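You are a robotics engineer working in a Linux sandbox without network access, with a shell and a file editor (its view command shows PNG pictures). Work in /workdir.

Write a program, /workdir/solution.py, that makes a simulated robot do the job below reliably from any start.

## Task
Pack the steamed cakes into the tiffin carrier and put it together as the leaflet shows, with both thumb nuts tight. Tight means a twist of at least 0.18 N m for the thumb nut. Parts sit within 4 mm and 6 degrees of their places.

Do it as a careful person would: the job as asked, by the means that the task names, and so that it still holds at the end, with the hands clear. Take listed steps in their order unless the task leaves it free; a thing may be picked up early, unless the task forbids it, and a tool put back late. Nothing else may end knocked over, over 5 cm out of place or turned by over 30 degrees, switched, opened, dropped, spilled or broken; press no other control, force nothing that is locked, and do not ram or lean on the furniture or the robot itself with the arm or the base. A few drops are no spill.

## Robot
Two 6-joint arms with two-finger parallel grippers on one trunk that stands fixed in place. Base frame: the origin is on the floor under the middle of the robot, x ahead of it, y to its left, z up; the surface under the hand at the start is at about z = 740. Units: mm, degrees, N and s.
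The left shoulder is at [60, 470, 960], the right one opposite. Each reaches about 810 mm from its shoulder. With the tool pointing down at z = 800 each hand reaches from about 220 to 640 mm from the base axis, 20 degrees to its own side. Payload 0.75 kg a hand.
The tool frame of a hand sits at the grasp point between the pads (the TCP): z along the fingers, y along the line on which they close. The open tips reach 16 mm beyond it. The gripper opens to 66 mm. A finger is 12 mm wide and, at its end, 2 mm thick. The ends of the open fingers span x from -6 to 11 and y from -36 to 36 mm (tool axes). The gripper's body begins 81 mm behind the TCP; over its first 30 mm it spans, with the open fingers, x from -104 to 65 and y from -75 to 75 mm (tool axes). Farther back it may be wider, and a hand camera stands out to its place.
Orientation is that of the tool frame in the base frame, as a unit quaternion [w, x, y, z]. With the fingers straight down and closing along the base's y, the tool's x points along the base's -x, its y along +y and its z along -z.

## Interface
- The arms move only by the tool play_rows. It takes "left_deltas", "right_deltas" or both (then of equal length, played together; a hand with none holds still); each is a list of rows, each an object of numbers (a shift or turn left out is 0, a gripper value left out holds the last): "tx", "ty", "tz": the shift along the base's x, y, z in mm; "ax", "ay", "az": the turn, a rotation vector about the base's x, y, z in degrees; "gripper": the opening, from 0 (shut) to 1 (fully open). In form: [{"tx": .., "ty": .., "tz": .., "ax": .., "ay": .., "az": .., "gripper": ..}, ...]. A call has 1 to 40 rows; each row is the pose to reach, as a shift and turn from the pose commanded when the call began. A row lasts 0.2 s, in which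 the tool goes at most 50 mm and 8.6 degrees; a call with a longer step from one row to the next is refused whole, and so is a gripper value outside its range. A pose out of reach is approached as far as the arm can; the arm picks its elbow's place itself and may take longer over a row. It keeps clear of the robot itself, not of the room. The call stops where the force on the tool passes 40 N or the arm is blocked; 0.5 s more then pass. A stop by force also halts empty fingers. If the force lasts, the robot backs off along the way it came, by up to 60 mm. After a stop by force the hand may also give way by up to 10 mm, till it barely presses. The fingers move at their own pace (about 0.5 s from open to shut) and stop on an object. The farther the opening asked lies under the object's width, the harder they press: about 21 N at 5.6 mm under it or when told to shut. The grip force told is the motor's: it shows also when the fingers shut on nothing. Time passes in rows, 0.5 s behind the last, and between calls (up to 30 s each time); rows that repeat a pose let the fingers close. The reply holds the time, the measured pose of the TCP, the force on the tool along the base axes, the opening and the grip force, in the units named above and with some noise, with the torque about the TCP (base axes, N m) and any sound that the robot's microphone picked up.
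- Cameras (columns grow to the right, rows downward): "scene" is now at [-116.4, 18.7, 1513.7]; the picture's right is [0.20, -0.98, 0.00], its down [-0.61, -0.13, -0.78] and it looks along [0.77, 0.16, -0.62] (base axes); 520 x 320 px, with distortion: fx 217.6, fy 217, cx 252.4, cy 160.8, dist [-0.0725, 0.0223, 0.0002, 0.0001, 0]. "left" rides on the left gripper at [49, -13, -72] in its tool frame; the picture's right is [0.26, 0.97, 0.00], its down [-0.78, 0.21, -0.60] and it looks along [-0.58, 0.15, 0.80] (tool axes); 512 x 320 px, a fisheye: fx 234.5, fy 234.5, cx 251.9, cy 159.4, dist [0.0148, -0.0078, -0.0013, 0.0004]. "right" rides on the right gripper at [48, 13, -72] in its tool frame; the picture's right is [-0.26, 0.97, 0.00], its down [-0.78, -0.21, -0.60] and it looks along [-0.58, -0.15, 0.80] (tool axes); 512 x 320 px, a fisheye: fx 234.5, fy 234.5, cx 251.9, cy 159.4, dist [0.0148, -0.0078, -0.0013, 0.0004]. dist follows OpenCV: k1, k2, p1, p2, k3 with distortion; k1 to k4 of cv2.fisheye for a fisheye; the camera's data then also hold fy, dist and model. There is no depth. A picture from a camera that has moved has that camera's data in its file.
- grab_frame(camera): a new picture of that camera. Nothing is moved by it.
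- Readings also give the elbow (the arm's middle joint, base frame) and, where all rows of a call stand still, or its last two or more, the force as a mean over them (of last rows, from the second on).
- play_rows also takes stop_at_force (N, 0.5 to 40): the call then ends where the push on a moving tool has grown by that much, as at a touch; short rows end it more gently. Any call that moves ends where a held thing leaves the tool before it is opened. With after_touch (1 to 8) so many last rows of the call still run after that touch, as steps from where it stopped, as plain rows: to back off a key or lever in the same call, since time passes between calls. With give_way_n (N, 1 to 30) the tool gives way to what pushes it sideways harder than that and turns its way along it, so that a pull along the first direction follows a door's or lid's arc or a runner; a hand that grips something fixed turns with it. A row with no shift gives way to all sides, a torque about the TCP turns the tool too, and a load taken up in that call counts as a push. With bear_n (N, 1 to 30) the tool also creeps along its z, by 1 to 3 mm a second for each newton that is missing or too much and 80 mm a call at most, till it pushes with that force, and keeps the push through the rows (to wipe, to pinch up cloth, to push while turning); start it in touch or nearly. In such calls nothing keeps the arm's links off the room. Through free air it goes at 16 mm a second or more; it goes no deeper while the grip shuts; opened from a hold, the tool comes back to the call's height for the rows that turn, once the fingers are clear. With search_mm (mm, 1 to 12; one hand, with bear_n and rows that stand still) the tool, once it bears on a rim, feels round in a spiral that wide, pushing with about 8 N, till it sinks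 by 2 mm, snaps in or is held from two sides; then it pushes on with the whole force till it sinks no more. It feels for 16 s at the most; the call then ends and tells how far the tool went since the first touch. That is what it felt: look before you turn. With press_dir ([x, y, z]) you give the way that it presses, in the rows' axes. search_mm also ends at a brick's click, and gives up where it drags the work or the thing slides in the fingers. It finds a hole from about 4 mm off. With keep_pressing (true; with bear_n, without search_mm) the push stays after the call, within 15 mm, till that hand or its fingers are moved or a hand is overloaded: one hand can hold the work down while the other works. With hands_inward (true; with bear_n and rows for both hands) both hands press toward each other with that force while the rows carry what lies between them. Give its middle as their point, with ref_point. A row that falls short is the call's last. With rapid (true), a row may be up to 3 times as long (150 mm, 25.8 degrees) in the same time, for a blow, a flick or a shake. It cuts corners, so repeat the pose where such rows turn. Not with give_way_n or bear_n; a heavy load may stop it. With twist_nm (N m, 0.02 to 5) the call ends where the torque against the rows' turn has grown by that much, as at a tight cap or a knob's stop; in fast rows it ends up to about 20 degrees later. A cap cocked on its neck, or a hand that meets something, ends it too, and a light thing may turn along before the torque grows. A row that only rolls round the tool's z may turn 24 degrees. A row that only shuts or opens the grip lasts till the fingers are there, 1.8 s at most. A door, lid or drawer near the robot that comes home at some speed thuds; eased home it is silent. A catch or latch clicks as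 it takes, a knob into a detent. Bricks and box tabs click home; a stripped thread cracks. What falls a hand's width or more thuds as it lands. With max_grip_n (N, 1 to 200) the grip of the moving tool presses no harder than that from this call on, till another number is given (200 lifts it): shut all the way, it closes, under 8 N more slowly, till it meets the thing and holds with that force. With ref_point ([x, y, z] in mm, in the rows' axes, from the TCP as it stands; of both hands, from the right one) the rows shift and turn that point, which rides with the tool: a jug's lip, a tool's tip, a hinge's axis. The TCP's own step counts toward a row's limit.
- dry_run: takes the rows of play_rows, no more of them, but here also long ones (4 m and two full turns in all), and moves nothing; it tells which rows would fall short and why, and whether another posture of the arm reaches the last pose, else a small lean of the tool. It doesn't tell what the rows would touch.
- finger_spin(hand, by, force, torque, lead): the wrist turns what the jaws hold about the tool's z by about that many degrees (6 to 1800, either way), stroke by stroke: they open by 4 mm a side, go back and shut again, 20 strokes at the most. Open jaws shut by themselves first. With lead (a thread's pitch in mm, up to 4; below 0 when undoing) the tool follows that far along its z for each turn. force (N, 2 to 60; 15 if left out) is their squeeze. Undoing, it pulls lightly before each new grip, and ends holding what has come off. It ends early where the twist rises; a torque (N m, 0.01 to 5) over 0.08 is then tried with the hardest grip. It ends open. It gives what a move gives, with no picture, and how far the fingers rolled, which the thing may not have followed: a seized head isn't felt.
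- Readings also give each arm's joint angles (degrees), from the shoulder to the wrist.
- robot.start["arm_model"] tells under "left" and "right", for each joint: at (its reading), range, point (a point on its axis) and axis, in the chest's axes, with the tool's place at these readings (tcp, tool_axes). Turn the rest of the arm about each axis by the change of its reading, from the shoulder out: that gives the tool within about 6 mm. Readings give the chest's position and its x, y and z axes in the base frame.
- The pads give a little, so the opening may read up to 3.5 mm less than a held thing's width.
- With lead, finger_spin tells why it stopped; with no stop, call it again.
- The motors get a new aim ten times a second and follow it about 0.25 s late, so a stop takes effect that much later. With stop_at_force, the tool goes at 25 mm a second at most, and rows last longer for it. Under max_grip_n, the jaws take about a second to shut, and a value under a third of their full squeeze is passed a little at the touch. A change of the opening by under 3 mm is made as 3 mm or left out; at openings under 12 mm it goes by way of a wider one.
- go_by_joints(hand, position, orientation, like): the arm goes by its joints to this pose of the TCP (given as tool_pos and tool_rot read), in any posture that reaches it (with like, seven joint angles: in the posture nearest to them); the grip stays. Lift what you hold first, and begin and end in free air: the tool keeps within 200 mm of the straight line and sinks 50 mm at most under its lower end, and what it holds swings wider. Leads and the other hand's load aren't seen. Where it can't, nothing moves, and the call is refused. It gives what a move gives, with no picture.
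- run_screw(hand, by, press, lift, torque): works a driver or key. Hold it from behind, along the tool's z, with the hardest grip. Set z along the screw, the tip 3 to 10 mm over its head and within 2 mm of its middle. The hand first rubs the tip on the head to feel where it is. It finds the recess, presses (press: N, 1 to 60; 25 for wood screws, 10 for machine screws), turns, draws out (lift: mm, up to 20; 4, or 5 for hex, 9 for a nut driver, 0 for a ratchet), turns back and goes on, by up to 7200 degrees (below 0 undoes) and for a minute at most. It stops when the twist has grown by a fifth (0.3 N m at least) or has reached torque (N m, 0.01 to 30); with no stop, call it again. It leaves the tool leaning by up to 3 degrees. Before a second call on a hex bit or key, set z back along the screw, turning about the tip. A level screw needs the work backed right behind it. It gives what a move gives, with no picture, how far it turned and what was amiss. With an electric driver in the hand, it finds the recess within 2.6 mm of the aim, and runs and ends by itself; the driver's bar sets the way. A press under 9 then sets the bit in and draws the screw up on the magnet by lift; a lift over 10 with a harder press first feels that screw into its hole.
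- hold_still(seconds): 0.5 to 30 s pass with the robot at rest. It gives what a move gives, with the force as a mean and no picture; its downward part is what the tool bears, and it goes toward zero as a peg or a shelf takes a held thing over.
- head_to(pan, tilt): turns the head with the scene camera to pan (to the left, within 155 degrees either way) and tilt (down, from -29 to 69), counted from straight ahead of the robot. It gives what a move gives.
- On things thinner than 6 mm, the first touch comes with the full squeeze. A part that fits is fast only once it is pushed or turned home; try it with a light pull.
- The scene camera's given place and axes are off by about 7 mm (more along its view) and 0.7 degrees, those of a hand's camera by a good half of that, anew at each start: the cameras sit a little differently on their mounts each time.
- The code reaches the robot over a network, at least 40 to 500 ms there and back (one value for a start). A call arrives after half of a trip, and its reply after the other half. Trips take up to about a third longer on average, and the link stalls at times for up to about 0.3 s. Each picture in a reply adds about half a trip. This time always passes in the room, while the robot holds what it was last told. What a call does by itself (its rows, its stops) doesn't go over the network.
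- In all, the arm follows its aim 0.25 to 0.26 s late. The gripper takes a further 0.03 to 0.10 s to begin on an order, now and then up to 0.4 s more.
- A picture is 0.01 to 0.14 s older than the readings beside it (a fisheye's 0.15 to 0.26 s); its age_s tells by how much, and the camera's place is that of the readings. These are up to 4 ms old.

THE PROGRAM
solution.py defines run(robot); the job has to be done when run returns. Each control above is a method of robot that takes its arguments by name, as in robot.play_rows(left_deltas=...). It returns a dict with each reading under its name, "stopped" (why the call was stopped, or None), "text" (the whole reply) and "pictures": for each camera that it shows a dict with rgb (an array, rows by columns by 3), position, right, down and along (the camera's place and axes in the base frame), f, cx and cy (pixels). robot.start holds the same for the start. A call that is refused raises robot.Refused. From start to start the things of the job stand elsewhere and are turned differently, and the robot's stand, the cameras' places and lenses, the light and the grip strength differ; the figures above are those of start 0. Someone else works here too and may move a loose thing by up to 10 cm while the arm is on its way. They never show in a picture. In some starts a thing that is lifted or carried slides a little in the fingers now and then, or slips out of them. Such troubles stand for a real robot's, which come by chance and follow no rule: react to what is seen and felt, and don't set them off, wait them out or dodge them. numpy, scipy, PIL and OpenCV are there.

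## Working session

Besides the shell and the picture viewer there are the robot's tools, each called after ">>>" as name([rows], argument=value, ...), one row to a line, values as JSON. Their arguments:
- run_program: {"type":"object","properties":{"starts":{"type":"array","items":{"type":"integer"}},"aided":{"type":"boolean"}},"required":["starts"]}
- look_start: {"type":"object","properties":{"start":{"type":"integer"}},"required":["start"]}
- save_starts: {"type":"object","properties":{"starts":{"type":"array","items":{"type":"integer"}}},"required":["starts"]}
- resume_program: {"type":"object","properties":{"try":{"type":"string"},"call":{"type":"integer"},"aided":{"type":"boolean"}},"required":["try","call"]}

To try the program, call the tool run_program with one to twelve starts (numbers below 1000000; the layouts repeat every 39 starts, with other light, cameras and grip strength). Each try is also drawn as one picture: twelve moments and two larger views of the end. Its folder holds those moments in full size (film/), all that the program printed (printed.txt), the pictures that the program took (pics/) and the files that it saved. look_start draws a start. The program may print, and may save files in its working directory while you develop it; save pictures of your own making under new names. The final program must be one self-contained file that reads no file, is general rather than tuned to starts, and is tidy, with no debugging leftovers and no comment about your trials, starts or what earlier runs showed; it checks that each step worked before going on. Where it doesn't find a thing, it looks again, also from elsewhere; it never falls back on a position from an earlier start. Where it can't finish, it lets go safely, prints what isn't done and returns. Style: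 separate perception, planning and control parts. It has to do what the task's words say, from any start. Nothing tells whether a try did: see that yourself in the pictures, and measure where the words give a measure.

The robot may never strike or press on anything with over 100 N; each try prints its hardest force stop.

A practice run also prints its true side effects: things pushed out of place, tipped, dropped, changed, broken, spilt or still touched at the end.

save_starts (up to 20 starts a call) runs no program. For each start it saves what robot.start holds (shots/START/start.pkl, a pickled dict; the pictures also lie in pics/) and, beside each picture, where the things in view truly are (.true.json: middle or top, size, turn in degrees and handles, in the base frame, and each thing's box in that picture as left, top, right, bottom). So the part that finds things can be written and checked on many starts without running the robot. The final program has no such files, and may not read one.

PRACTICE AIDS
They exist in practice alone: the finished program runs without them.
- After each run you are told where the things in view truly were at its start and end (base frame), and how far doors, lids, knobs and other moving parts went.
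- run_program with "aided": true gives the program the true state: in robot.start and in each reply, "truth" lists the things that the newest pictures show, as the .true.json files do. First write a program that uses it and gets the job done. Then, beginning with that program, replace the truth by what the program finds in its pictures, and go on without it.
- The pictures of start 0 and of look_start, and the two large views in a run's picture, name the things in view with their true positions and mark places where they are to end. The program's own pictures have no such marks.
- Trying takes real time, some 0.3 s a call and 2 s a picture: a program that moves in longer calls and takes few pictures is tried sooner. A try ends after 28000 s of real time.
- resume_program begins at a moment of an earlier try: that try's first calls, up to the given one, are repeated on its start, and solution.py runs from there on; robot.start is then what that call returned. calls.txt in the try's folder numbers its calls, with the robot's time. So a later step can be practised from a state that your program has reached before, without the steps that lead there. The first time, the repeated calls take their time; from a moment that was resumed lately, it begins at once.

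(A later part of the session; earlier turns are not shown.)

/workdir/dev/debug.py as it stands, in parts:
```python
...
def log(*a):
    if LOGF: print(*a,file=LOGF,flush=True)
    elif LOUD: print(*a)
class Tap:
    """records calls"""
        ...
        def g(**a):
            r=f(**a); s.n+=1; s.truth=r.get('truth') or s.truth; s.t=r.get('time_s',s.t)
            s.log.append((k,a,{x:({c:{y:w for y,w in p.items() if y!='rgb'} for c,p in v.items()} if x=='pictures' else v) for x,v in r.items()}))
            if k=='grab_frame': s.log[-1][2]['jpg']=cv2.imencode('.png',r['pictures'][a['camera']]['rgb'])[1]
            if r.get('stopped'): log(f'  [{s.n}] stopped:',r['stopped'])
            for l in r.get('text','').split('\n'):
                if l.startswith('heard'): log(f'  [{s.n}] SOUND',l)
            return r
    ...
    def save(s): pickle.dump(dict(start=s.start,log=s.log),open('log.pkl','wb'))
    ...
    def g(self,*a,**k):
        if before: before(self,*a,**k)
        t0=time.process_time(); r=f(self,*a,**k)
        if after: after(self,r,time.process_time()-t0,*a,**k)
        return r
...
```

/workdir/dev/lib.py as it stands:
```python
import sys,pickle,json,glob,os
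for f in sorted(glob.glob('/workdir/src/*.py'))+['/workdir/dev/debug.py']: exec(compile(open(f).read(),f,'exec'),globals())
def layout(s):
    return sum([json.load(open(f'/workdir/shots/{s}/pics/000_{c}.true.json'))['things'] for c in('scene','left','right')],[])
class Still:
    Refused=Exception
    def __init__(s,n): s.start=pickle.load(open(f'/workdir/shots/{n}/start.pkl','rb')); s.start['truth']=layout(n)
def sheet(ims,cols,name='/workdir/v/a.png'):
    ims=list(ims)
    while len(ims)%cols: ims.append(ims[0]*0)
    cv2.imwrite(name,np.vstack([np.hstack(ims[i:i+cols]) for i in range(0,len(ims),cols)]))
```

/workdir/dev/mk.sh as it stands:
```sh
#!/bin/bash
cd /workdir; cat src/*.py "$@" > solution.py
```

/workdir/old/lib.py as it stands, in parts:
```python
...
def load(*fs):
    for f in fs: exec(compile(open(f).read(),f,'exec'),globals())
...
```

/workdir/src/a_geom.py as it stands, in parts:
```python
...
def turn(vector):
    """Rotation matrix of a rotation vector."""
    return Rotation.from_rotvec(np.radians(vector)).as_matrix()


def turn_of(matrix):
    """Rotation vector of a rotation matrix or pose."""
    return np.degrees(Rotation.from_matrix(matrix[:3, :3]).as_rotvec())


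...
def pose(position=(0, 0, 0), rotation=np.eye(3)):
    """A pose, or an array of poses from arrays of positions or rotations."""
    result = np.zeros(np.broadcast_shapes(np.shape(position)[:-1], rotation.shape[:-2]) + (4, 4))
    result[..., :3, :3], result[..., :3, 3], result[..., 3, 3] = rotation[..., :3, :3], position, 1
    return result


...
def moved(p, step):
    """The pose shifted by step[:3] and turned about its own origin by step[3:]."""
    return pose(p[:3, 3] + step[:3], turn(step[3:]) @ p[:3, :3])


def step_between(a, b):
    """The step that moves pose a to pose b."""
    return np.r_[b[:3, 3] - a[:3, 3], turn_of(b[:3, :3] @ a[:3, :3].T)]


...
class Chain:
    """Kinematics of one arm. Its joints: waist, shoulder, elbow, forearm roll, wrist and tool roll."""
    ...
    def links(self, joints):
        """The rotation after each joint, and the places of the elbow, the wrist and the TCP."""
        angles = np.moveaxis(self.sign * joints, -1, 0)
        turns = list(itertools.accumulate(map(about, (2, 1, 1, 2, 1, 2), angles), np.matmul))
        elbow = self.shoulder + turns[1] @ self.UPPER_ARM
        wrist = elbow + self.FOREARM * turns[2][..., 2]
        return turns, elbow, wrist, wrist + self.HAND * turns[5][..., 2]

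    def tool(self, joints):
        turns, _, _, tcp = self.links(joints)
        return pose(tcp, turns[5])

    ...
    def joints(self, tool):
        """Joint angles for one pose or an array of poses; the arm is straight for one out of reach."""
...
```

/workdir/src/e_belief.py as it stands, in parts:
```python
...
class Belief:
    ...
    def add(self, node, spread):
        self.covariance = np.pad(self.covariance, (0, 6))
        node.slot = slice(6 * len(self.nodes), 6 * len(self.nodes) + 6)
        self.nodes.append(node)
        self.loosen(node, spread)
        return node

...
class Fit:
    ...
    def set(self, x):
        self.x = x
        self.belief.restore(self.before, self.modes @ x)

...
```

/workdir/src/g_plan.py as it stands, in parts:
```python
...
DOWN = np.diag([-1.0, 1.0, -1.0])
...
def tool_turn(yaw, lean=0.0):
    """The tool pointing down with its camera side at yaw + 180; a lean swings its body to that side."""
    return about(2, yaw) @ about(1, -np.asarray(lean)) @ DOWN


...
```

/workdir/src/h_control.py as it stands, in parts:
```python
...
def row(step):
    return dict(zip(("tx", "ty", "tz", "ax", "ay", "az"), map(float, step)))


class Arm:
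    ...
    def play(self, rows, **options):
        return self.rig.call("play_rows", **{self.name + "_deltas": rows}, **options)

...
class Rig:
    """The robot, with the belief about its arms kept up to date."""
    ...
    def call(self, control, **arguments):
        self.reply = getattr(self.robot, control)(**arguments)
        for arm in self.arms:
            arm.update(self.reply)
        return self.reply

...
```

View /workdir/v/a.png

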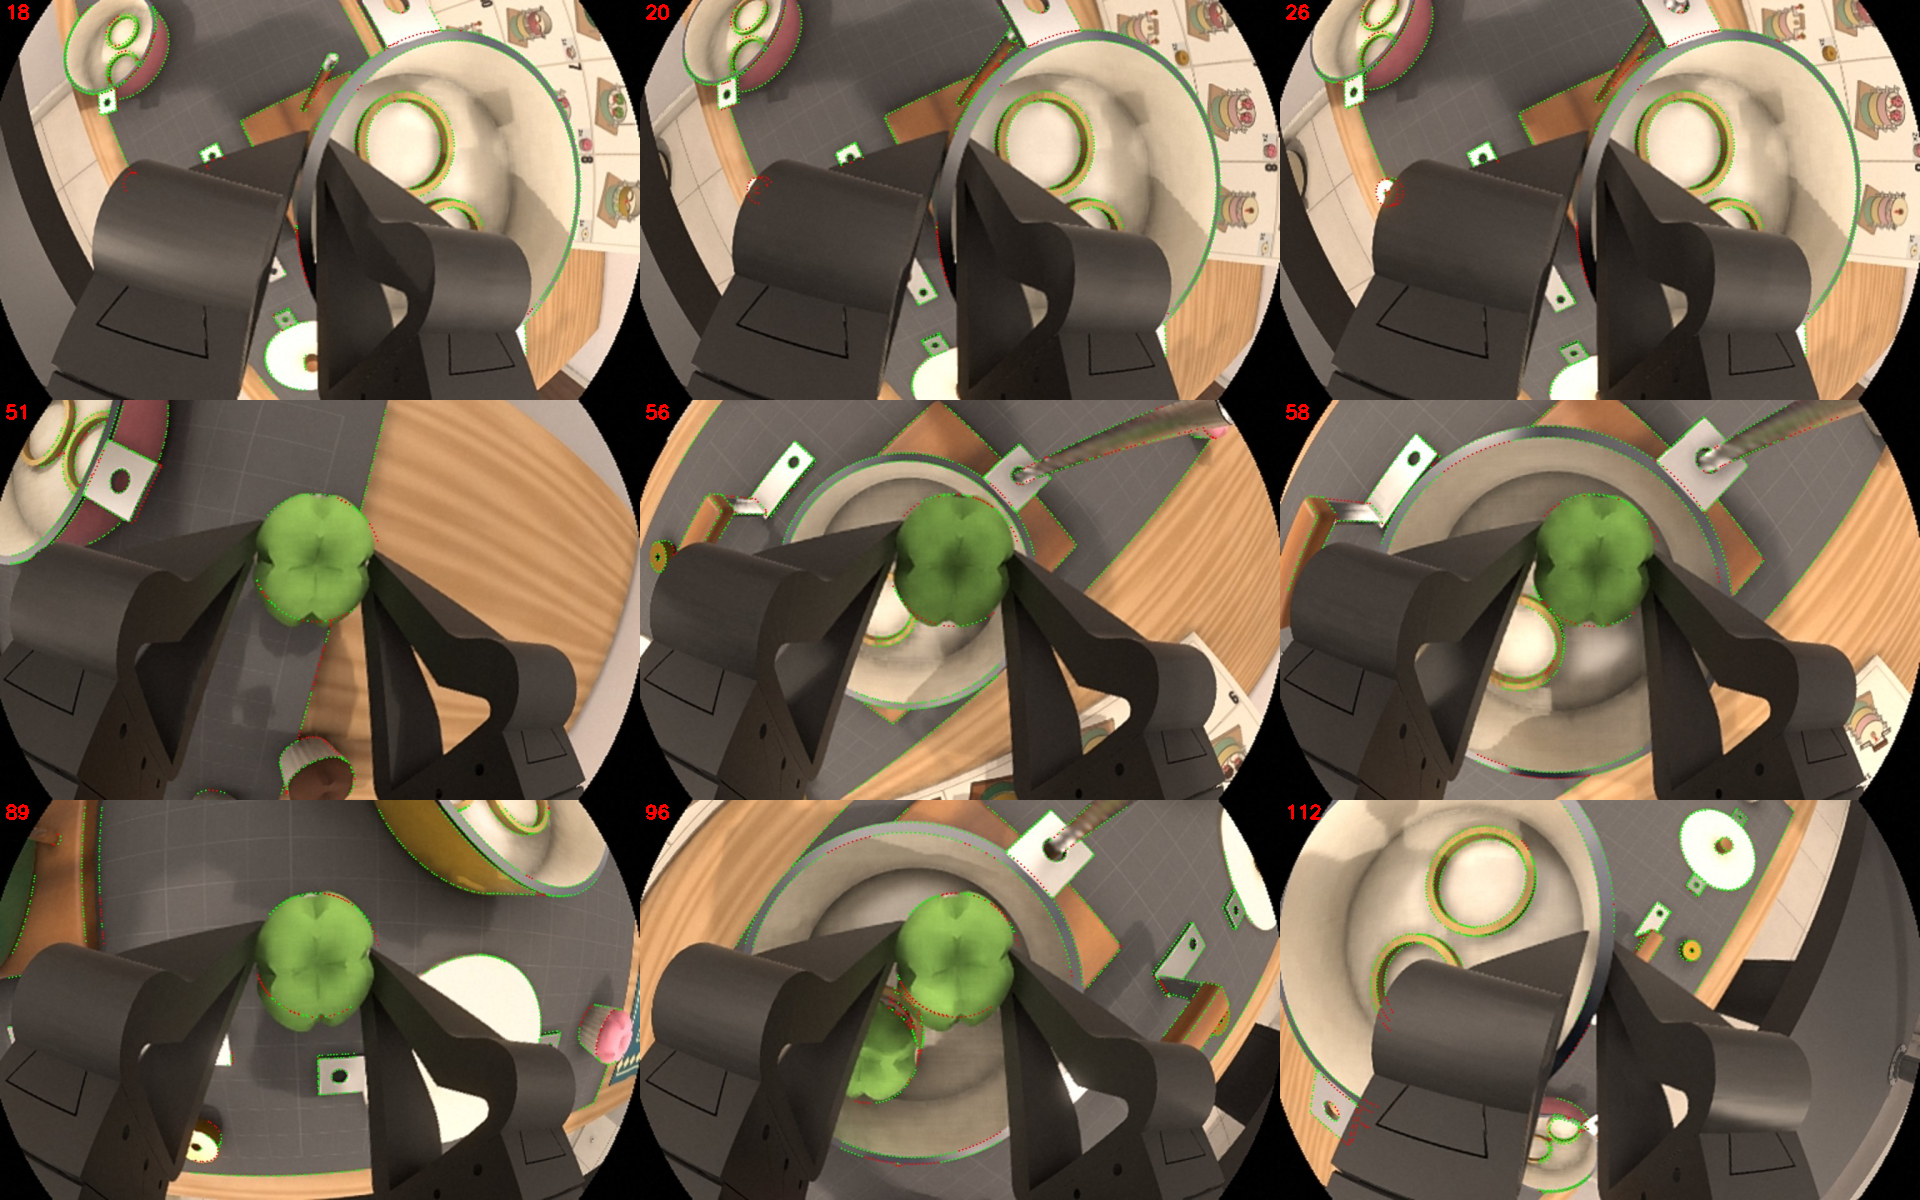

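```bash
cd /workdir/dev && cat > sag.py <<'E'
from lib import *
def series(path,name):
    d=pickle.load(open(path+'/log.pkl','rb')); st=d['start']
    ch=Chain(np.add(st['chest position'],st['arm_model'][name]['point'][1]))
    q=np.delete(st[name+'_joint angles'],2); cmd=ch.tool(q); out=[]
    for k,a,r in d['log']:
        rows=a.get(name+'_deltas')
        if k!='play_rows' or not rows: continue
        ps=np.array([moved(cmd,np.array([x.get(c,0) for c in('tx','ty','tz','ax','ay','az')])) for x in rows])
        qs=ch.joints(np.concatenate([[cmd],ps])); cmd=ps[-1]
        qa=np.delete(r[name+'_joint angles'],2)
        out.append(dict(qs=qs,q0=q,q=qa,stop=r['stopped'],gap=r[name+'_finger_gap'],opts={x:v for x,v in a.items() if 'deltas' not in x},F=r[name+'_ft_force']))
        q=qa
    return ch,out
if __name__=='__main__':
    np.set_printoptions(precision=2)
    ch,out=series(glob.glob(f'../runs/{sys.argv[1]}')[0],sys.argv[2])
    for o in out[:int(sys.argv[3])]:
        print(o['q'].round(0),'moved',o['q']-o['q0'],'cmd-act',o['qs'][-1]-o['q'],o['gap'],o['stop'] or '')
E
python3 sag.py 011_start7 left 75
```

```text
[ 33.  18.  78.  -4.  89. 112.] moved [-26.8  10.    0.5  -3.5  -7.3  52.9] cmd-act [-0.41 -0.25 -0.06  0.94 -0.48 -0.43] 66.0 
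[  0.   6.  94.  -2.  83. 100.] moved [-32.3 -11.5  15.7   1.3  -5.7 -12. ] cmd-act [-0.49 -0.45  0.34  0.54 -0.57 -0.61] 66.0 
[ 14.  18. 108. -29.  58. -34.] moved [  13.4   11.5   14.3  -26.9  -25.1 -133.9] cmd-act [ 0.79  0.57  0.81 -2.5  -1.19  2.07] 30.0 
[ 19.  22. 113. -40.  50. -77.] moved [  5.4   4.1   5.1 -10.6  -8.3 -43.4] cmd-act [ 0.17 -0.21  0.92 -2.35 -2.19  2.52] 30.0 
[ 17.  28. 114. -47.  41. -71.] moved [-2.7  6.   0.6 -7.1 -8.7  6.3] cmd-act [ 0.06  0.01  0.61 -3.39 -1.9   3.47] 30.0 
[ 16.  28. 113. -47.  41. -71.] moved [-0.4  0.  -0.3  0.   0.  -0.3] cmd-act [ 0.25  0.01  0.57 -3.4  -1.89  3.37] 30.0 
[ 16.  28. 113. -47.  41. -71.] moved [ 0.1  0.   0.  -0.3 -0.2  0.1] cmd-act [ 0.15  0.01  0.57 -3.1  -1.69  3.27] 4.8 
[ 16.  24. 113. -43.  44. -76.] moved [-0.1 -3.4 -0.2  3.8  3.3 -4.9] cmd-act [ 0.25 -0.98  0.44 -2.42 -1.96  2.43] 4.8 
[ 43.  24.  74. -28.  87. -83.] moved [ 27.1  -0.7 -38.8  15.6  42.7  -7.2] cmd-act [ 0.22 -1.41  1.79 -1.2  -2.41  1.2 ] 4.6 
[ 43.  25.  83. -28.  78. -78.] moved [-0.1  1.   9.  -0.5 -8.3  4.9] cmd-act [ 0.31 -1.02  1.35 -1.47 -2.24  1.61] 4.6 
[ 43.  26.  83. -28.  78. -78.] moved [-0.1  0.8 -0.2 -0.1 -0.3  0.4] cmd-act [ 0.44 -1.22  1.43 -1.4  -2.29  1.56] 4.6 
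[ 43.  26.  83. -28.  78. -78.] moved [ 0.1  0.  -0.4  0.1  0.3 -0.3] cmd-act [ 0.37 -1.29  1.67 -1.41 -2.49  1.52] 4.6 
[ 43.  26.  83. -28.  78. -78.] moved [ 0.  -0.1  0.6 -0.1 -0.5 -0.2] cmd-act [ 0.33 -1.34  1.45 -1.38 -2.33  1.68] 4.6 
[ 43.  25.  83. -28.  78. -78.] moved [ 0.1 -0.1 -0.1  0.   0.5  0.5] cmd-act [ 0.25 -1.31  1.32 -1.36 -2.54  1.42] 4.6 
[ 43.  26.  85. -29.  76. -77.] moved [ 0.   0.6  1.3 -0.4 -2.4  0.9] cmd-act [ 0.09 -1.04  1.08 -1.17 -2.16  1.33] 4.6 
[ 43.  36.  91. -32.  62. -68.] moved [  0.    9.8   6.3  -3.3 -13.9   9.3] cmd-act [ 0.09 -0.22  0.58 -1.68 -1.62  1.86] 4.6 
[ 43.  37.  90. -32.  62. -67.] moved [ 0.   1.3 -0.6 -0.2  0.   0.6] cmd-act [ 0.14 -0.15  0.42 -1.6  -1.63  1.68] 4.6 
[ 43.  37.  90. -32.  62. -67.] moved [0. 0. 0. 0. 0. 0.] cmd-act [ 0.14 -0.15  0.42 -1.6  -1.63  1.68] 19.6 
[ 43.  34.  89. -30.  67. -70.] moved [ 0.  -3.4 -1.3  1.7  4.8 -3.4] cmd-act [ 0.14 -1.13  0.68 -1.58 -1.97  1.53] 19.6 
[ 47.  34.  86. -30.  71. -65.] moved [ 3.4  0.5 -3.   0.4  4.6  5.3] cmd-act [ 0.03 -0.58  0.95 -1.62 -2.23  1.79] 29.7 
[ 44.  38.  89. -32.  65. -63.] moved [-3.1  3.5  3.  -2.  -6.5  1.9] cmd-act [ 0.24 -0.15  0.51 -1.6  -2.12  1.58] 29.7 
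[ 44.  38.  89. -32.  65. -64.] moved [ 0.1  0.5 -0.2  0.1 -0.3 -0.6] cmd-act [ 0.23 -0.3   0.24 -1.48 -1.72  1.52] 29.7 
[ 44.  38.  89. -32.  65. -64.] moved [ 0.   0.  -0.2 -0.1  0.1  0. ] cmd-act [ 0.23 -0.3   0.44 -1.38 -1.82  1.52] 5.0 
[ 37.  32. 102. -36.  56. -65.] moved [-6.3 -6.7 13.1 -3.7 -8.8 -1.6] cmd-act [-0.8  -0.93  1.08 -2.1  -1.57  2.52] 4.8 
[ 36.  31. 103. -36.  55. -66.] moved [-1.4 -0.8  1.3 -0.6 -1.3 -0.6] cmd-act [-0.69 -0.95  1.08 -2.51 -1.67  2.69] 4.8 
[ 36.  31. 103. -37.  54. -65.] moved [ 0.   0.   0.3 -0.5 -0.4  0.9] cmd-act [-0.53 -0.74  0.85 -2.4  -1.52  2.87] 4.8 
[ 36.  31. 103. -37.  54. -65.] moved [ 0.1  0.   0.   0.1 -0.2  0. ] cmd-act [-0.63 -0.74  0.85 -2.5  -1.32  2.87] 19.8 
[ 35.  26. 102. -34.  59. -69.] moved [-0.7 -4.8 -0.8  2.3  5.2 -3.8] cmd-act [ 0.07 -0.89  0.6  -1.95 -1.91  1.9 ] 19.8 
[-15.  30.  97.  -6.  77. -12.] moved [-50.3   4.   -5.4  29.   17.7  56.6] cmd-act [ 0.53  0.43 -0.47 -0.95 -0.38  0.82] 59.8 
[-16.  33. 104.  -5.  67. -14.] moved [ -1.6   3.    6.5   0.7 -10.   -1.3] cmd-act [ 0.57  0.52 -0.56 -1.03 -0.38  0.85] 59.8 
[-16.  33. 104.  -5.  67. -14.] moved [0. 0. 0. 0. 0. 0.] cmd-act [ 0.57  0.52 -0.56 -1.03 -0.38  0.85] 36.1 
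[-16.  30. 103.  -4.  71. -14.] moved [ 0.  -3.4 -0.2  0.3  4.2 -0.7] cmd-act [ 0.57 -0.02 -0.65 -1.1  -0.38  0.94] 36.0 
[ 27.  45.  59. -10.  96. -32.] moved [ 43.3  15.7 -44.   -5.9  24.9 -17.9] cmd-act [ 0.08 -0.31  0.11 -1.07 -0.97  0.58] 36.0 
[ 27.  46.  60. -10.  96. -32.] moved [-0.2  1.2  0.1  0.  -0.5  0.6] cmd-act [ 0.37 -0.18 -0.26 -0.98 -0.67  0.71] 36.0 
[ 27.  47.  59. -10.  96. -31.] moved [ 0.1  0.3 -0.7  0.2  0.5  0.2] cmd-act [ 0.53 -0.37  0.09 -1.11 -0.95  0.56] 36.0 
[ 26.  53.  57.  -9.  96. -32.] moved [-0.3  6.1 -2.2  1.3 -0.5 -1. ] cmd-act [ 0.38 -0.15 -0.47 -1.25 -0.83  0.41] 36.0 
[ 26.  53.  56. -10.  95. -32.] moved [ 0.   0.4 -0.5 -0.7 -0.6  0.2] cmd-act [ 0.46 -0.26 -0.26 -1.06 -0.64  0.45] 36.0 
[ 26.  53.  56.  -9.  95. -32.] moved [ 0.   0.   0.2  0.3  0.5 -0.2] cmd-act [ 0.46 -0.34 -0.24 -1.15 -0.95  0.42] 36.0 
[ 26.  54.  56. -10.  94. -32.] moved [ 0.   0.7  0.2 -0.2 -1.3  0.4] cmd-act [ 0.42 -0.38 -0.08 -1.01 -1.01  0.37] 36.0 
[ 26.  54.  56.  -9.  94. -32.] moved [0.  0.  0.  0.2 0.  0. ] cmd-act [ 0.42 -0.38 -0.08 -1.21 -1.01  0.37] 48.0 
[ 26.  52.  55.  -9.  99. -33.] moved [ 0.  -2.3 -1.8 -0.1  4.8 -1.1] cmd-act [ 0.42 -1.29 -0.02 -1.18 -0.97  0.41] 48.0 
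[  1. -16. 110.   1.  87.   1.] moved [-25.1 -67.7  55.4  10.  -12.   33.8] cmd-act [ 0.55  0.01  0.61 -1.01 -0.85  0.64] 48.0 
[  45.   25.   86.  -12.   59. -115.] moved [  43.6   41.2  -24.2  -12.8  -28.3 -115.5] cmd-act [ 0.16 -0.52  0.92 -0.66 -2.99  0.12] 60.0 
[  53.   38.   85.  -17.   46. -131.] moved [  7.7  12.4  -1.3  -5.  -12.8 -16.7] cmd-act [-0.18 -0.52  0.95 -0.2  -2.89  0.35] 60.0 
[  52.   44.   82.  -20.   41. -129.] moved [-0.6  6.  -2.6 -2.3 -5.1  2.6] cmd-act [-0.29 -0.43  0.61 -0.47 -3.2   0.25] 60.0 
[  52.   44.   81.  -19.   41. -129.] moved [-0.2  0.4 -0.6  0.2 -0.1 -0.6] cmd-act [-0.26 -0.69  0.72 -0.56 -3.06  0.27] 60.0 
[  52.   44.   81.  -19.   40. -130.] moved [ 0.   0.  -0.1 -0.1 -0.1 -0.4] cmd-act [-0.26 -0.69  0.82 -0.46 -2.96  0.67] 36.4 
[  52.   41.   81.  -18.   44. -131.] moved [-0.1 -2.5 -0.1  1.3  3.4 -1.3] cmd-act [-0.16 -1.47  0.53 -0.06 -2.92 -0.17] 35.1 
[37. 25. 66.  0. 76.  4.] moved [-14.5 -16.2 -15.4  18.6  31.7 135.4] cmd-act [ 0.03 -1.41  0.23 -0.7  -0.54  0.99] 35.1 
[ 21.  22.  99.  26.  40. 124.] moved [-15.9  -3.5  33.3  25.6 -35.2 119.8] cmd-act [-0.46  0.28 -0.07  2.86 -0.63 -3.05] 35.1 
[ 22.  23. 102.  26.  35. 123.] moved [ 0.3  1.5  3.3 -0.4 -5.7 -1.5] cmd-act [-0.52  0.25 -0.32  3.04 -0.27 -3.2 ] 35.1 
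[ 22.  28. 104.  30.  29. 117.] moved [ 0.   4.6  1.5  4.7 -5.4 -5.4] cmd-act [-0.64  0.35 -0.48  3.39 -0.07 -3.61] 35.1 
[ 22.  28. 104.  30.  29. 117.] moved [-0.1  0.2 -0.1 -0.1 -0.1  0.2] cmd-act [-0.53  0.45 -0.59  3.46 -0.24 -3.72] 35.1 
[ 21.  28. 104.  30.  29. 117.] moved [-0.1  0.3 -0.3  0.  -0.1 -0.2] cmd-act [-0.38  0.36 -0.59  3.06 -0.11 -3.29] 35.1 
[ 22.  29. 104.  30.  28. 117.] moved [ 0.4  1.   0.2 -0.1 -1.1  0.2] cmd-act [-0.65  0.4  -0.56  4.13 -0.05 -4.56] 35.1 
[ 22.  29. 104.  31.  28. 117.] moved [ 0.   0.   0.   0.5  0.1 -0.4] cmd-act [-0.65  0.4  -0.56  3.63 -0.15 -4.16] 48.1 
[ 22.  25. 102.  26.  34. 122.] moved [-0.1 -4.2 -1.2 -4.8  5.6  5.2] cmd-act [-0.55 -0.21 -0.55  3.02 -0.54 -3.19] 48.1 
[ 47.  50.  60.  20.  45. 143.] moved [ 25.   25.  -42.2  -6.3  11.1  20.9] cmd-act [-0.72  0.04 -0.59  2.37 -0.94 -2.21] 30.1 
[ 48.  59.  50.  18.  46. 145.] moved [ 0.8  9.  -9.8 -1.1  0.8  2.2] cmd-act [-0.49 -0.08 -0.71  2.71 -0.94 -2.35] 30.1 
[ 48.  59.  50.  19.  46. 145.] moved [ 0.   0.  -0.9  0.5 -0.1 -0.3] cmd-act [-0.33 -0.08 -0.24  2.47 -0.68 -2.25] 30.1 
[ 48.  59.  50.  19.  46. 145.] moved [ 0.2  0.   0.6 -0.1  0.1  0.2] cmd-act [-0.43 -0.17 -0.22  2.28 -0.59 -2.31] 30.1 
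[ 48.  59.  50.  19.  46. 145.] moved [ 0.   0.   0.1 -0.1  0.   0.1] cmd-act [-0.43 -0.17 -0.32  2.38 -0.59 -2.41] 5.2 
[ 48.  58.  50.  18.  49. 147.] moved [ 0.  -1.1 -0.5 -1.1  3.4  1.5] cmd-act [-0.43 -1.75 -0.48  2.4  -0.83 -2.4 ] 5.0 
[ 20.   6.  97.  28.  61. 121.] moved [-27.2 -52.   46.8  10.8  11.6 -25.9] cmd-act [-0.45 -0.12  0.2   2.1  -0.73 -2.16] 5.0 
[ 20.   6.  97.  28.  60. 121.] moved [ 0.   0.   0.   0.  -0.2  0. ] cmd-act [-0.45 -0.12  0.2   2.1  -0.53 -2.16] 5.0 
[ 21.   6. 100.  27.  58. 121.] moved [ 0.1  0.5  3.3 -1.4 -2.3 -0.2] cmd-act [-0.43  0.04  0.08  1.82 -0.59 -2.07] 5.0 
[ 21.   6. 100.  27.  58. 121.] moved [0.  0.  0.  0.1 0.  0. ] cmd-act [-0.43  0.04  0.08  1.72 -0.59 -2.07] 5.0 
[ 21.   7. 100.  26.  58. 122.] moved [ 0.3  0.2  0.  -1.   0.3  0.9] cmd-act [-0.52 -0.   -0.17  2.08 -0.72 -2.31] 5.0 
[ 21.   7. 100.  26.  58. 122.] moved [0.  0.1 0.  0.  0.  0. ] cmd-act [-0.52 -0.1  -0.17  2.08 -0.72 -2.31] 5.0 
[ 21.   7.  99.  26.  58. 121.] moved [ 0.   0.  -0.5  0.3 -0.2 -0.3] cmd-act [-0.72 -0.11  0.04  2.11 -0.51 -2.11] 5.0 
[ 21.   7.  99.  26.  58. 121.] moved [0. 0. 0. 0. 0. 0.] cmd-act [-0.72 -0.11  0.04  2.11 -0.51 -2.11] 5.0 
[ 21.   7.  99.  26.  59. 122.] moved [-0.2  0.   0.  -0.2  0.7  0.5] cmd-act [-0.61 -0.04 -0.02  2.1  -0.67 -2.11] 5.0 
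[ 21.   7.  99.  26.  59. 122.] moved [0.  0.  0.  0.  0.  0.1] cmd-act [-0.61 -0.04 -0.02  2.1  -0.67 -2.21] 5.0 
[ 21.   7.  99.  26.  59. 122.] moved [ 0.   0.  -0.1  0.  -0.1  0. ] cmd-act [-0.55 -0.07  0.19  2.12 -0.96 -2.21] 5.0 
[ 21.   7.  99.  26.  59. 122.] moved [0.  0.1 0.  0.  0.  0. ] cmd-act [-0.55 -0.17  0.19  2.12 -0.96 -2.21] 5.0 
```

```bash
cd /workdir && cat > dev/x5.py <<'E'
def run(robot):
    np.set_printoptions(precision=2)
    R=Tap(robot); rig=Rig(R); L=rig.left; ch=L.chain; F=open('log.txt','w')
    state={'cmd':L.linkage.read.copy()}
    def to(qs):
        qs=np.atleast_2d(qs)
        for k in range(0,len(qs),20):
            ps=ch.tool(qs[k:k+20]); L.play([row(step_between(state['cmd'],p)) for p in ps]); state['cmd']=ps[-1]
    def act(): return ch.joints(L.linkage.read)
    def say(tag,q0): print(tag,'cmd',ch.joints(state['cmd'])-q0,'act',act()-q0,'pos',L.linkage.read[:3,3],file=F,flush=True)
    q0=ch.joints(pose((560,400,1000),tool_turn(200,-20))); q=ch.joints(state['cmd'])
    to(np.linspace(q,q0,40)[1:]); say('arrive',q0)
    for i in range(5): rig.call('hold_still',seconds=1.5); say('hold',q0)
    for d in list(np.arange(1,11))+list(np.arange(9,-11,-1))+list(np.arange(-9,5)):
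        to(q0+d*.12); say('ramp',q0)
    for name,prof in(('fast',[1,1,.5,0]),('slow',[1,1,.8,.6,.4,.2,.1,0]),('step',[1,1,0]),('fast+hold',[1,1,.5,0,0,0]),('dither',[.6,-.5,.4,-.35,.3,-.25,.2,-.1,0]),('dither2',[1,1,-.8,-.8,.6,.6,-.45,-.45,.3,.3,-.15,-.15,0])):
        for c in(0,0,0,.1,.2,-.1,0):
            to(q0+c+np.multiply.outer(prof,np.ones(6))*1.2); say(name,q0)
    R.save()
E
dev/mk.sh dev/debug.py dev/x5.py
```

```text
(no output)
```

>>> run_program(starts=[0,46], aided=true)

```text
start 0: the program ran to its end; ended at 154 s after 93 calls; force stops 0; side effects: none; picture: runs/012_start0/film.png
truly, at the start (base frame, mm): tiffin frame middle [550.0, 185.0, 842.0], turned -90.0 degrees; green tiffin pan middle [575.0, 403.0, 774.0], turned -90.0 degrees; green steamed cake middle [410.0, 596.0, 768.0], turned 114.0 degrees; green steamed cake middle [519.0, -180.0, 768.0], turned -94.0 degrees; yellow tiffin pan middle [575.0, -33.0, 774.0], turned -90.0 degrees; brown steamed cake middle [531.0, 554.0, 768.0], turned -176.0 degrees; brown steamed cake middle [610.0, -229.0, 768.0], turned 92.0 degrees; pink tiffin pan middle [393.0, 426.0, 774.0], turned 6.0 degrees; pink steamed cake middle [623.0, 565.0, 768.0], turned -167.0 degrees; pink steamed cake middle [349.0, -166.0, 768.0], turned 43.0 degrees; tiffin cover middle [417.0, -33.0, 760.0], turned -90.0 degrees; carrying handle middle [437.0, 185.0, 778.0], turned -90.0 degrees; thumb nut middle [326.0, 102.0, 749.0], turned 25.0 degrees; thumb nut middle [380.0, 147.0, 756.0], turned -90.0 degrees; black work board middle [495.0, 185.0, 744.0], turned -90.0 degrees
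truly, at the end (base frame, mm): tiffin frame middle [550.0, 185.0, 842.0], turned -90.0 degrees; green tiffin pan middle [575.0, 403.0, 774.0], turned -90.0 degrees; green steamed cake middle [410.0, 596.0, 768.0], turned 114.0 degrees; green steamed cake middle [519.0, -180.0, 768.0], turned -94.0 degrees; yellow tiffin pan middle [575.0, -33.0, 774.0], turned -90.0 degrees; brown steamed cake middle [531.0, 554.0, 768.0], turned -176.0 degrees; brown steamed cake middle [610.0, -229.0, 768.0], turned 92.0 degrees; pink tiffin pan middle [393.0, 426.0, 774.0], turned 6.0 degrees; pink steamed cake middle [623.0, 565.0, 768.0], turned -167.0 degrees; pink steamed cake middle [349.0, -166.0, 768.0], turned 43.0 degrees; tiffin cover middle [417.0, -33.0, 760.0], turned -90.0 degrees; carrying handle middle [437.0, 185.0, 778.0], turned -90.0 degrees; thumb nut middle [326.0, 102.0, 749.0], turned 25.0 degrees; thumb nut middle [380.0, 147.0, 756.0], turned -90.0 degrees; black work board middle [495.0, 185.0, 744.0], turned -90.0 degrees; leaflet middle [792.0, 91.0, 873.0], turned -90.0 degrees

start 46: the program ran to its end; ended at 154 s after 93 calls; force stops 0; side effects: none; picture: runs/012_start46/film.png
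truly, at the start (base frame, mm): tiffin frame middle [500.0, 185.0, 842.0], turned -90.0 degrees; green tiffin pan middle [525.0, 403.0, 774.0], turned -90.0 degrees; green steamed cake middle [376.0, 583.0, 768.0], turned 99.0 degrees; green steamed cake middle [460.0, -195.0, 768.0], turned 5.0 degrees; yellow tiffin pan middle [525.0, -33.0, 774.0], turned -90.0 degrees; brown steamed cake middle [506.0, 620.0, 764.0], turned -73.0 degrees; brown steamed cake middle [557.0, -169.0, 768.0], turned 27.0 degrees; pink tiffin pan middle [338.0, 438.0, 774.0], turned -107.0 degrees; pink steamed cake middle [575.0, 558.0, 768.0], turned -113.0 degrees; pink steamed cake middle [378.0, -169.0, 768.0], turned -55.0 degrees; tiffin cover middle [367.0, -33.0, 760.0], turned -90.0 degrees; carrying handle middle [387.0, 185.0, 778.0], turned -90.0 degrees; thumb nut middle [288.0, 278.0, 756.0], turned 120.0 degrees; thumb nut middle [328.0, 125.0, 756.0], turned -1.0 degrees; black work board middle [445.0, 185.0, 744.0], turned -90.0 degrees; prayer mat middle [470.0, -395.0, 742.0], its own corners [[292.0, -277.0, 741.0], [292.0, -516.0, 741.0], [649.0, -519.0, 741.0], [649.0, -271.0, 741.0]], 100% lying open
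truly, at the end (base frame, mm): tiffin frame middle [500.0, 185.0, 842.0], turned -90.0 degrees; green tiffin pan middle [525.0, 403.0, 774.0], turned -90.0 degrees; green steamed cake middle [376.0, 583.0, 768.0], turned 99.0 degrees; green steamed cake middle [460.0, -195.0, 768.0], turned 5.0 degrees; yellow tiffin pan middle [525.0, -33.0, 774.0], turned -90.0 degrees; brown steamed cake middle [506.0, 620.0, 764.0], turned -73.0 degrees; brown steamed cake middle [557.0, -169.0, 768.0], turned 27.0 degrees; pink tiffin pan middle [338.0, 438.0, 774.0], turned -107.0 degrees; pink steamed cake middle [575.0, 558.0, 768.0], turned -113.0 degrees; pink steamed cake middle [378.0, -169.0, 768.0], turned -55.0 degrees; tiffin cover middle [367.0, -33.0, 760.0], turned -90.0 degrees; carrying handle middle [387.0, 185.0, 778.0], turned -90.0 degrees; thumb nut middle [288.0, 278.0, 756.0], turned 120.0 degrees; thumb nut middle [328.0, 125.0, 756.0], turned -1.0 degrees; leaflet middle [783.0, 196.0, 873.0], turned -106.0 degrees; black work board middle [445.0, 185.0, 744.0], turned -90.0 degrees
```

```bash
cd /workdir && cat runs/012_start0/log.txt | sed 's/cmd \[ *\([^ ]*\)[^]]*\]/\1/'
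```

```text
arrive 0. act [ 0.52  1.19 -2.39 -0.23  3.18  0.68] pos [ 559.3  397.1 1001.5]
hold 0. act [ 0.47  1.22 -2.34 -0.21  3.07  0.54] pos [ 559.5  397.4 1001. ]
hold 0. act [ 0.45  1.2  -2.23 -0.21  2.98  0.53] pos [ 559.4  397.6 1000.6]
hold 0. act [ 0.41  1.22 -2.27 -0.15  3.09  0.47] pos [ 559.2  397.8 1000.5]
hold 0. act [ 0.39  1.2  -2.18 -0.14  3.02  0.46] pos [ 559.1  398.  1000.2]
hold 0. act [ 0.38  1.21 -2.08 -0.15  2.91  0.47] pos [559.1 398.1 999.6]
ramp 0.12 act [ 0.4   1.3  -2.16 -0.22  3.59  0.53] pos [557.3 398.7 998.8]
ramp 0.24 act [ 0.34  1.27 -2.04 -0.14  3.33  0.38] pos [557.7 398.8 998.5]
ramp 0.36 act [ 0.46  1.44 -1.99 -0.32  3.45  0.66] pos [557.2 398.5 996.7]
ramp 0.48 act [ 0.47  1.7  -1.77  0.01  3.97  0.68] pos [554.5 398.  992.5]
ramp 0.6 act [ 0.44  1.73 -1.46  0.12  3.32  0.6 ] pos [555.4 397.6 990.8]
ramp 0.72 act [ 0.57  1.77 -1.51  0.3   3.79  0.73] pos [553.8 396.3 990.3]
ramp 0.84 act [ 0.73  1.67 -1.06  0.4   3.78  0.91] pos [551.7 395.  988.4]
ramp 0.96 act [ 0.77  1.9  -1.28  0.59  4.19  0.97] pos [551.1 394.3 987.3]
ramp 1.08 act [ 1.06  1.96 -1.05  0.48  4.1   1.19] pos [550.2 392.3 985.5]
ramp 1.2 act [ 1.01  1.98 -0.69  0.73  3.99  1.12] pos [549.  392.1 983.2]
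ramp 1.08 act [ 1.06  2.08 -0.68  1.    4.39  0.94] pos [547.4 391.3 981.8]
ramp 0.96 act [ 1.05  2.12 -0.89  0.96  4.46  0.92] pos [548.1 391.3 982.7]
ramp 0.84 act [ 1.07  2.09 -0.83  0.74  3.99  0.94] pos [549.5 391.5 983. ]
ramp 0.72 act [ 1.07  2.13 -0.91  0.58  3.99  0.98] pos [550.  391.9 983.3]
ramp 0.6 act [ 1.07  2.14 -1.22  0.44  3.97  0.99] pos [551.4 392.  985.1]
ramp 0.48 act [ 1.    2.16 -1.5   0.42  4.12  0.89] pos [552.2 392.5 986.5]
ramp 0.36 act [ 0.9   2.14 -1.56  0.07  3.7   0.82] pos [554.2 394.  987.6]
ramp 0.24 act [ 0.8   2.12 -1.64  0.1   3.77  0.69] pos [554.4 394.8 988.1]
ramp 0.12 act [ 0.76  2.12 -1.72 -0.21  3.75  0.72] pos [555.1 396.  988.9]
ramp 0. act [ 0.7   2.08 -2.07 -0.49  3.73  0.61] pos [556.8 397.  991.5]
ramp -0.12 act [ 0.37  2.1  -2.12 -0.4   3.44  0.28] pos [558.3 399.3 991.8]
ramp -0.24 act [ 0.31  2.1  -2.29 -0.43  3.49  0.21] pos [558.9 399.8 992.8]
ramp -0.36 act [ 0.22  1.98 -2.23 -0.87  3.08  0.06] pos [560.4 401.6 994.1]
ramp -0.48 act [ 0.15  1.99 -2.64 -0.8   2.92 -0.17] pos [562.5 401.5 996.5]
ramp -0.6 act [ 0.01  1.99 -2.89 -0.93  3.12 -0.09] pos [563.1 403.1 998. ]
ramp -0.72 act [-0.11  1.9  -3.1  -0.92  2.77 -0.19] pos [ 565.1  403.7 1000.4]
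ramp -0.84 act [-0.3   1.9  -3.15 -0.93  2.93 -0.41] pos [ 565.   405.5 1000.6]
ramp -0.96 act [-0.38  1.56 -3.16 -1.18  2.61 -0.51] pos [ 566.1  406.7 1004.1]
ramp -1.08 act [-0.43  1.47 -3.33 -1.54  2.51 -0.72] pos [ 567.3  408.  1006.3]
ramp -1.2 act [-0.6   1.16 -3.31 -1.42  2.1  -0.76] pos [ 568.4  408.8 1009.2]
ramp -1.08 act [-0.59  1.17 -3.36 -1.48  2.29 -0.77] pos [ 568.   409.1 1009.3]
ramp -0.96 act [-0.6   1.11 -3.25 -1.49  2.49 -0.8 ] pos [ 566.9  409.5 1009. ]
ramp -0.84 act [-0.56  1.07 -3.24 -1.26  2.56 -0.6 ] pos [ 566.4  408.5 1009. ]
ramp -0.72 act [-0.54  1.1  -2.99 -1.27  2.29 -0.63] pos [ 566.4  408.3 1007.5]
ramp -0.6 act [-0.61  1.13 -3.09 -1.14  2.8  -0.81] pos [ 565.1  408.9 1007.2]
ramp -0.48 act [-0.49  1.13 -3.07 -1.14  2.93 -0.59] pos [ 564.5  408.  1007. ]
ramp -0.36 act [-0.3   1.03 -2.81 -1.1   3.02 -0.4 ] pos [ 562.9  406.5 1006.2]
ramp -0.24 act [-0.19  1.1  -2.66 -1.05  3.03 -0.29] pos [ 562.2  405.5 1004.6]
ramp -0.12 act [-0.06  1.07 -2.58 -0.98  3.24 -0.09] pos [ 561.   404.4 1004.1]
ramp 0. act [-0.01  1.11 -2.55 -0.85  3.25  0.05] pos [ 560.7  403.6 1003.5]
ramp 0.12 act [ 0.07  1.2  -2.41 -0.43  3.48  0.14] pos [ 559.1  401.9 1001.4]
ramp 0.24 act [ 0.21  1.3  -2.16 -0.36  3.36  0.17] pos [558.4 400.6 999. ]
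ramp 0.36 act [ 0.24  1.34 -1.93  0.01  3.7   0.33] pos [556.1 399.7 996.8]
ramp 0.48 act [ 0.33  1.43 -1.94  0.09  3.59  0.42] pos [556.4 398.5 996.1]
fast 0. act [ 0.43  2.33 -1.66 -0.17  3.27  0.12] pos [556.9 398.3 987. ]
fast 0. act [ 0.37  2.32 -1.73 -0.07  3.56  0.23] pos [556.2 398.7 987.2]
fast 0. act [ 0.49  2.2  -1.6  -0.13  3.45  0.14] pos [555.9 397.9 987.6]
fast 0.1 act [ 0.45  2.43 -2.19  0.17  3.81  0.08] pos [557.  397.1 988.6]
fast 0.2 act [ 0.74  2.47 -1.3  -0.01  3.35  0.41] pos [554.7 395.5 983.4]
fast -0.1 act [ 0.28  2.44 -2.52 -0.07  3.72 -0.18] pos [559.  399.  990.8]
fast 0. act [ 0.4   2.26 -2.06 -0.01  3.66 -0.15] pos [557.1 398.1 989.6]
slow 0. act [ 0.69  2.27 -1.95 -0.28  3.84  0.54] pos [555.9 396.7 988.9]
slow 0. act [ 0.54  2.2  -1.68 -0.11  3.43  0.53] pos [556.2 397.3 988.1]
slow 0. act [ 0.67  2.11 -2.12 -0.34  3.68  0.41] pos [557.1 396.8 991.4]
slow 0.1 act [ 0.6   2.46 -2.05 -0.1   3.77  0.31] pos [556.6 396.7 987.7]
slow 0.2 act [ 0.68  2.57 -1.79  0.15  3.69  0.24] pos [555.6 395.4 985.2]
slow -0.1 act [ 0.52  2.48 -2.06 -0.46  3.53  0.34] pos [557.8 398.3 988. ]
slow 0. act [ 0.45  2.48 -1.98 -0.34  3.65  0.25] pos [557.1 398.7 987.4]
step 0. act [ 0.76  2.42 -1.75 -0.26  3.34  0.58] pos [556.7 395.7 986.7]
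step 0. act [ 0.69  2.53 -1.84 -0.36  3.37  0.53] pos [557.2 396.5 986.4]
step 0. act [ 0.68  2.38 -1.46 -0.37  3.14  0.57] pos [556.4 396.8 985.6]
step 0.1 act [ 0.66  2.35 -1.59 -0.04  3.41  0.54] pos [555.8 396.1 986.2]
step 0.2 act [ 0.63  2.63 -1.95 -0.03  3.74  0.46] pos [556.3 396.3 985.7]
step -0.1 act [ 0.43  2.63 -2.   -0.43  3.18  0.55] pos [558.9 398.7 986.6]
step 0. act [ 0.36  2.6  -1.48 -0.03  2.86  0.1 ] pos [557.6 398.2 983.7]
fast+hold 0. act [ 0.54  2.4  -1.5  -0.33  3.11  0.31] pos [556.8 397.8 985.6]
fast+hold 0. act [ 0.58  2.21 -1.4  -0.1   3.1   0.17] pos [556.1 396.8 986.6]
fast+hold 0. act [ 0.6   2.25 -1.85 -0.47  3.71  0.77] pos [556.2 398.  988.7]
fast+hold 0.1 act [ 0.59  2.25 -1.43 -0.12  3.35  0.28] pos [555.4 397.  986.2]
fast+hold 0.2 act [ 0.74  2.38 -1.52 -0.15  3.62  0.51] pos [554.8 396.  985.4]
fast+hold -0.1 act [ 0.55  2.36 -2.32 -0.5   3.56  0.37] pos [558.7 397.9 990.7]
fast+hold 0. act [ 0.55  2.6  -2.11 -0.24  3.37  0.23] pos [558.4 397.1 987.3]
dither 0. act [ 0.35  2.3  -2.25 -0.24  3.42  0.24] pos [558.9 398.8 990.7]
dither 0. act [ 0.46  2.23 -2.23 -0.53  3.46  0.29] pos [558.7 398.8 991.3]
dither 0. act [ 0.43  2.08 -2.11 -0.4   2.94  0.28] pos [559.8 398.3 992.3]
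dither 0.1 act [ 0.42  2.11 -1.74 -0.1   3.17  0.19] pos [557.4 398.  989.4]
dither 0.2 act [ 0.46  2.07 -1.73 -0.28  3.15  0.29] pos [557.5 398.2 989.9]
dither -0.1 act [ 0.36  2.04 -2.31 -0.43  3.58  0.24] pos [558.6 399.5 993.4]
dither 0. act [ 0.45  1.94 -2.17 -0.33  2.99  0.26] pos [559.7 397.9 993.8]
dither2 0. act [ 0.17  1.63 -1.83 -0.58  3.03 -0.08] pos [558.6 401.5 994.6]
dither2 0. act [ 0.43  1.78 -2.03 -0.34  3.52  0.3 ] pos [557.4 398.8 993.9]
dither2 0. act [ 0.31  1.97 -2.15 -0.48  3.1   0.17] pos [559.6 399.7 993.4]
dither2 0.1 act [ 0.24  1.72 -1.64 -0.5   3.12  0.33] pos [557.5 400.9 992.5]
dither2 0.2 act [ 0.58  2.23 -2.3  -0.24  3.68  0.43] pos [557.9 397.  991.4]
dither2 -0.1 act [ 0.13  1.54 -2.34 -0.53  2.86 -0.04] pos [561.1 401.1 998.6]
dither2 0. act [ 0.31  1.69 -2.27 -0.73  3.49  0.27] pos [558.8 400.8 996.4]
```

```bash
cd /workdir/dev && cat > sag2.py <<'E'
from sag import *
from scipy.optimize import least_squares
np.set_printoptions(precision=3)
data=[]
for path in sorted(sum([glob.glob('../runs/'+a+'*') for a in sys.argv[1:]],[])):
    if not os.path.exists(path+'/log.pkl'): continue
    for name in('left','right'):
        ch,out=series(path,name)
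        n=next((i for i,o in enumerate(out) if o['stop'] or set(o['opts'])-{'max_grip_n'}),len(out)); out=out[:min(n,130)]
        if len(out)<5: continue
        P=ch.tool(np.vstack([o['qs'][1:] for o in out])); ends=np.cumsum([len(o['qs'])-1 for o in out])-1
        load=np.concatenate([[1.*(2<o['gap']<9)]*(len(o['qs'])-1) for o in out])
        data.append(dict(tag=path[8:]+name[0],ch=ch,P=P,P0=ch.tool(out[0]['qs'][0]),ends=ends,load=load,q=np.array([o['q'] for o in out]),q0=out[0]['q0']))
def feats(ch,q):
    z=lambda q:np.stack([p[...,2] for p in ch.links(q)[1:]],-1)
    return np.stack([(z(q)-z(q+.1*e))/.1*57.3/500 for e in np.eye(6)],1)  # n,6,3
for d in data: d['F']=feats(d['ch'],d['ch'].joints(d['P']))
def predict(d,g,off):
    P=pose(d['P'][:,:3,3]+off[:3],d['P'][:,:3,:3]@d['P0'][:3,:3].T@turn(off[3:])@d['P0'][:3,:3]); c=d['ch'].joints(P); F=d['F']
    tau=F@[.15,.35,.5]
    sag=np.array([0,g[0],g[1],g[2],g[2],0])*tau+np.array([0,g[3],g[4],g[5],g[5],0])*F[...,2]*d['load'][:,None]
    f=np.abs(g[6:12])+np.array([0,g[12],g[13],0,0,0])*np.abs(tau)
    a=d['q0'].copy(); res=np.zeros_like(c); lo,hi=c+sag-f,c+sag+f
    for i in range(len(c)): a=np.minimum(np.maximum(a,lo[i]),hi[i]); res[i]=a
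    return res[d['ends']]
def resid(x): return np.concatenate([((predict(d,x[:14],x[14+6*i:20+6*i])-d['q'])*[1,1,1,.7,.7,.7]).ravel() for i,d in enumerate(data)])
x0=np.r_[.5,.5,.5,.3,.3,.3,.25,.3,.2,.1,.15,.2,.3,.1,np.zeros(6*len(data))]
import scipy.sparse as sp
S=np.hstack([np.ones((sum(d['q'].size for d in data),14)),sp.block_diag([np.ones((d['q'].size,6)) for d in data]).toarray()])
r=least_squares(resid,x0,loss='soft_l1',f_scale=.25,jac_sparsity=S,diff_step=None,max_nfev=30); x=r.x
print('sag',x[:3],'load',x[3:6],'fric',x[6:12],x[12:14])
for i,d in enumerate(data):
    p=predict(d,x[:14],x[14+6*i:20+6*i]); e=p-d['q']; dp=d['ch'].tool(p)[:,:3,3]-d['ch'].tool(d['q'])[:,:3,3]
    print(d['tag'],len(e),'off',x[14+6*i:20+6*i].round(1),'rms',e.std(0).round(2),'mm',np.sqrt((dp**2).mean(0)).round(1),'start turn',turn_of(DOWN@d['P0'][:3,:3].T).round(1))
E
timeout 570 python3 sag2.py 005 006 007 008 011 012
```

```text
Traceback (most recent call last):
  File "/workdir/dev/sag2.py", line 8, in <module>
    ch,out=series(path,name)
           ~~~~~~^^^^^^^^^^^
  File "/workdir/dev/sag.py", line 3, in series
    d=pickle.load(open(path+'/log.pkl','rb')); st=d['start']
                                                  ~^^^^^^^^^
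KeyError: 'start'
```

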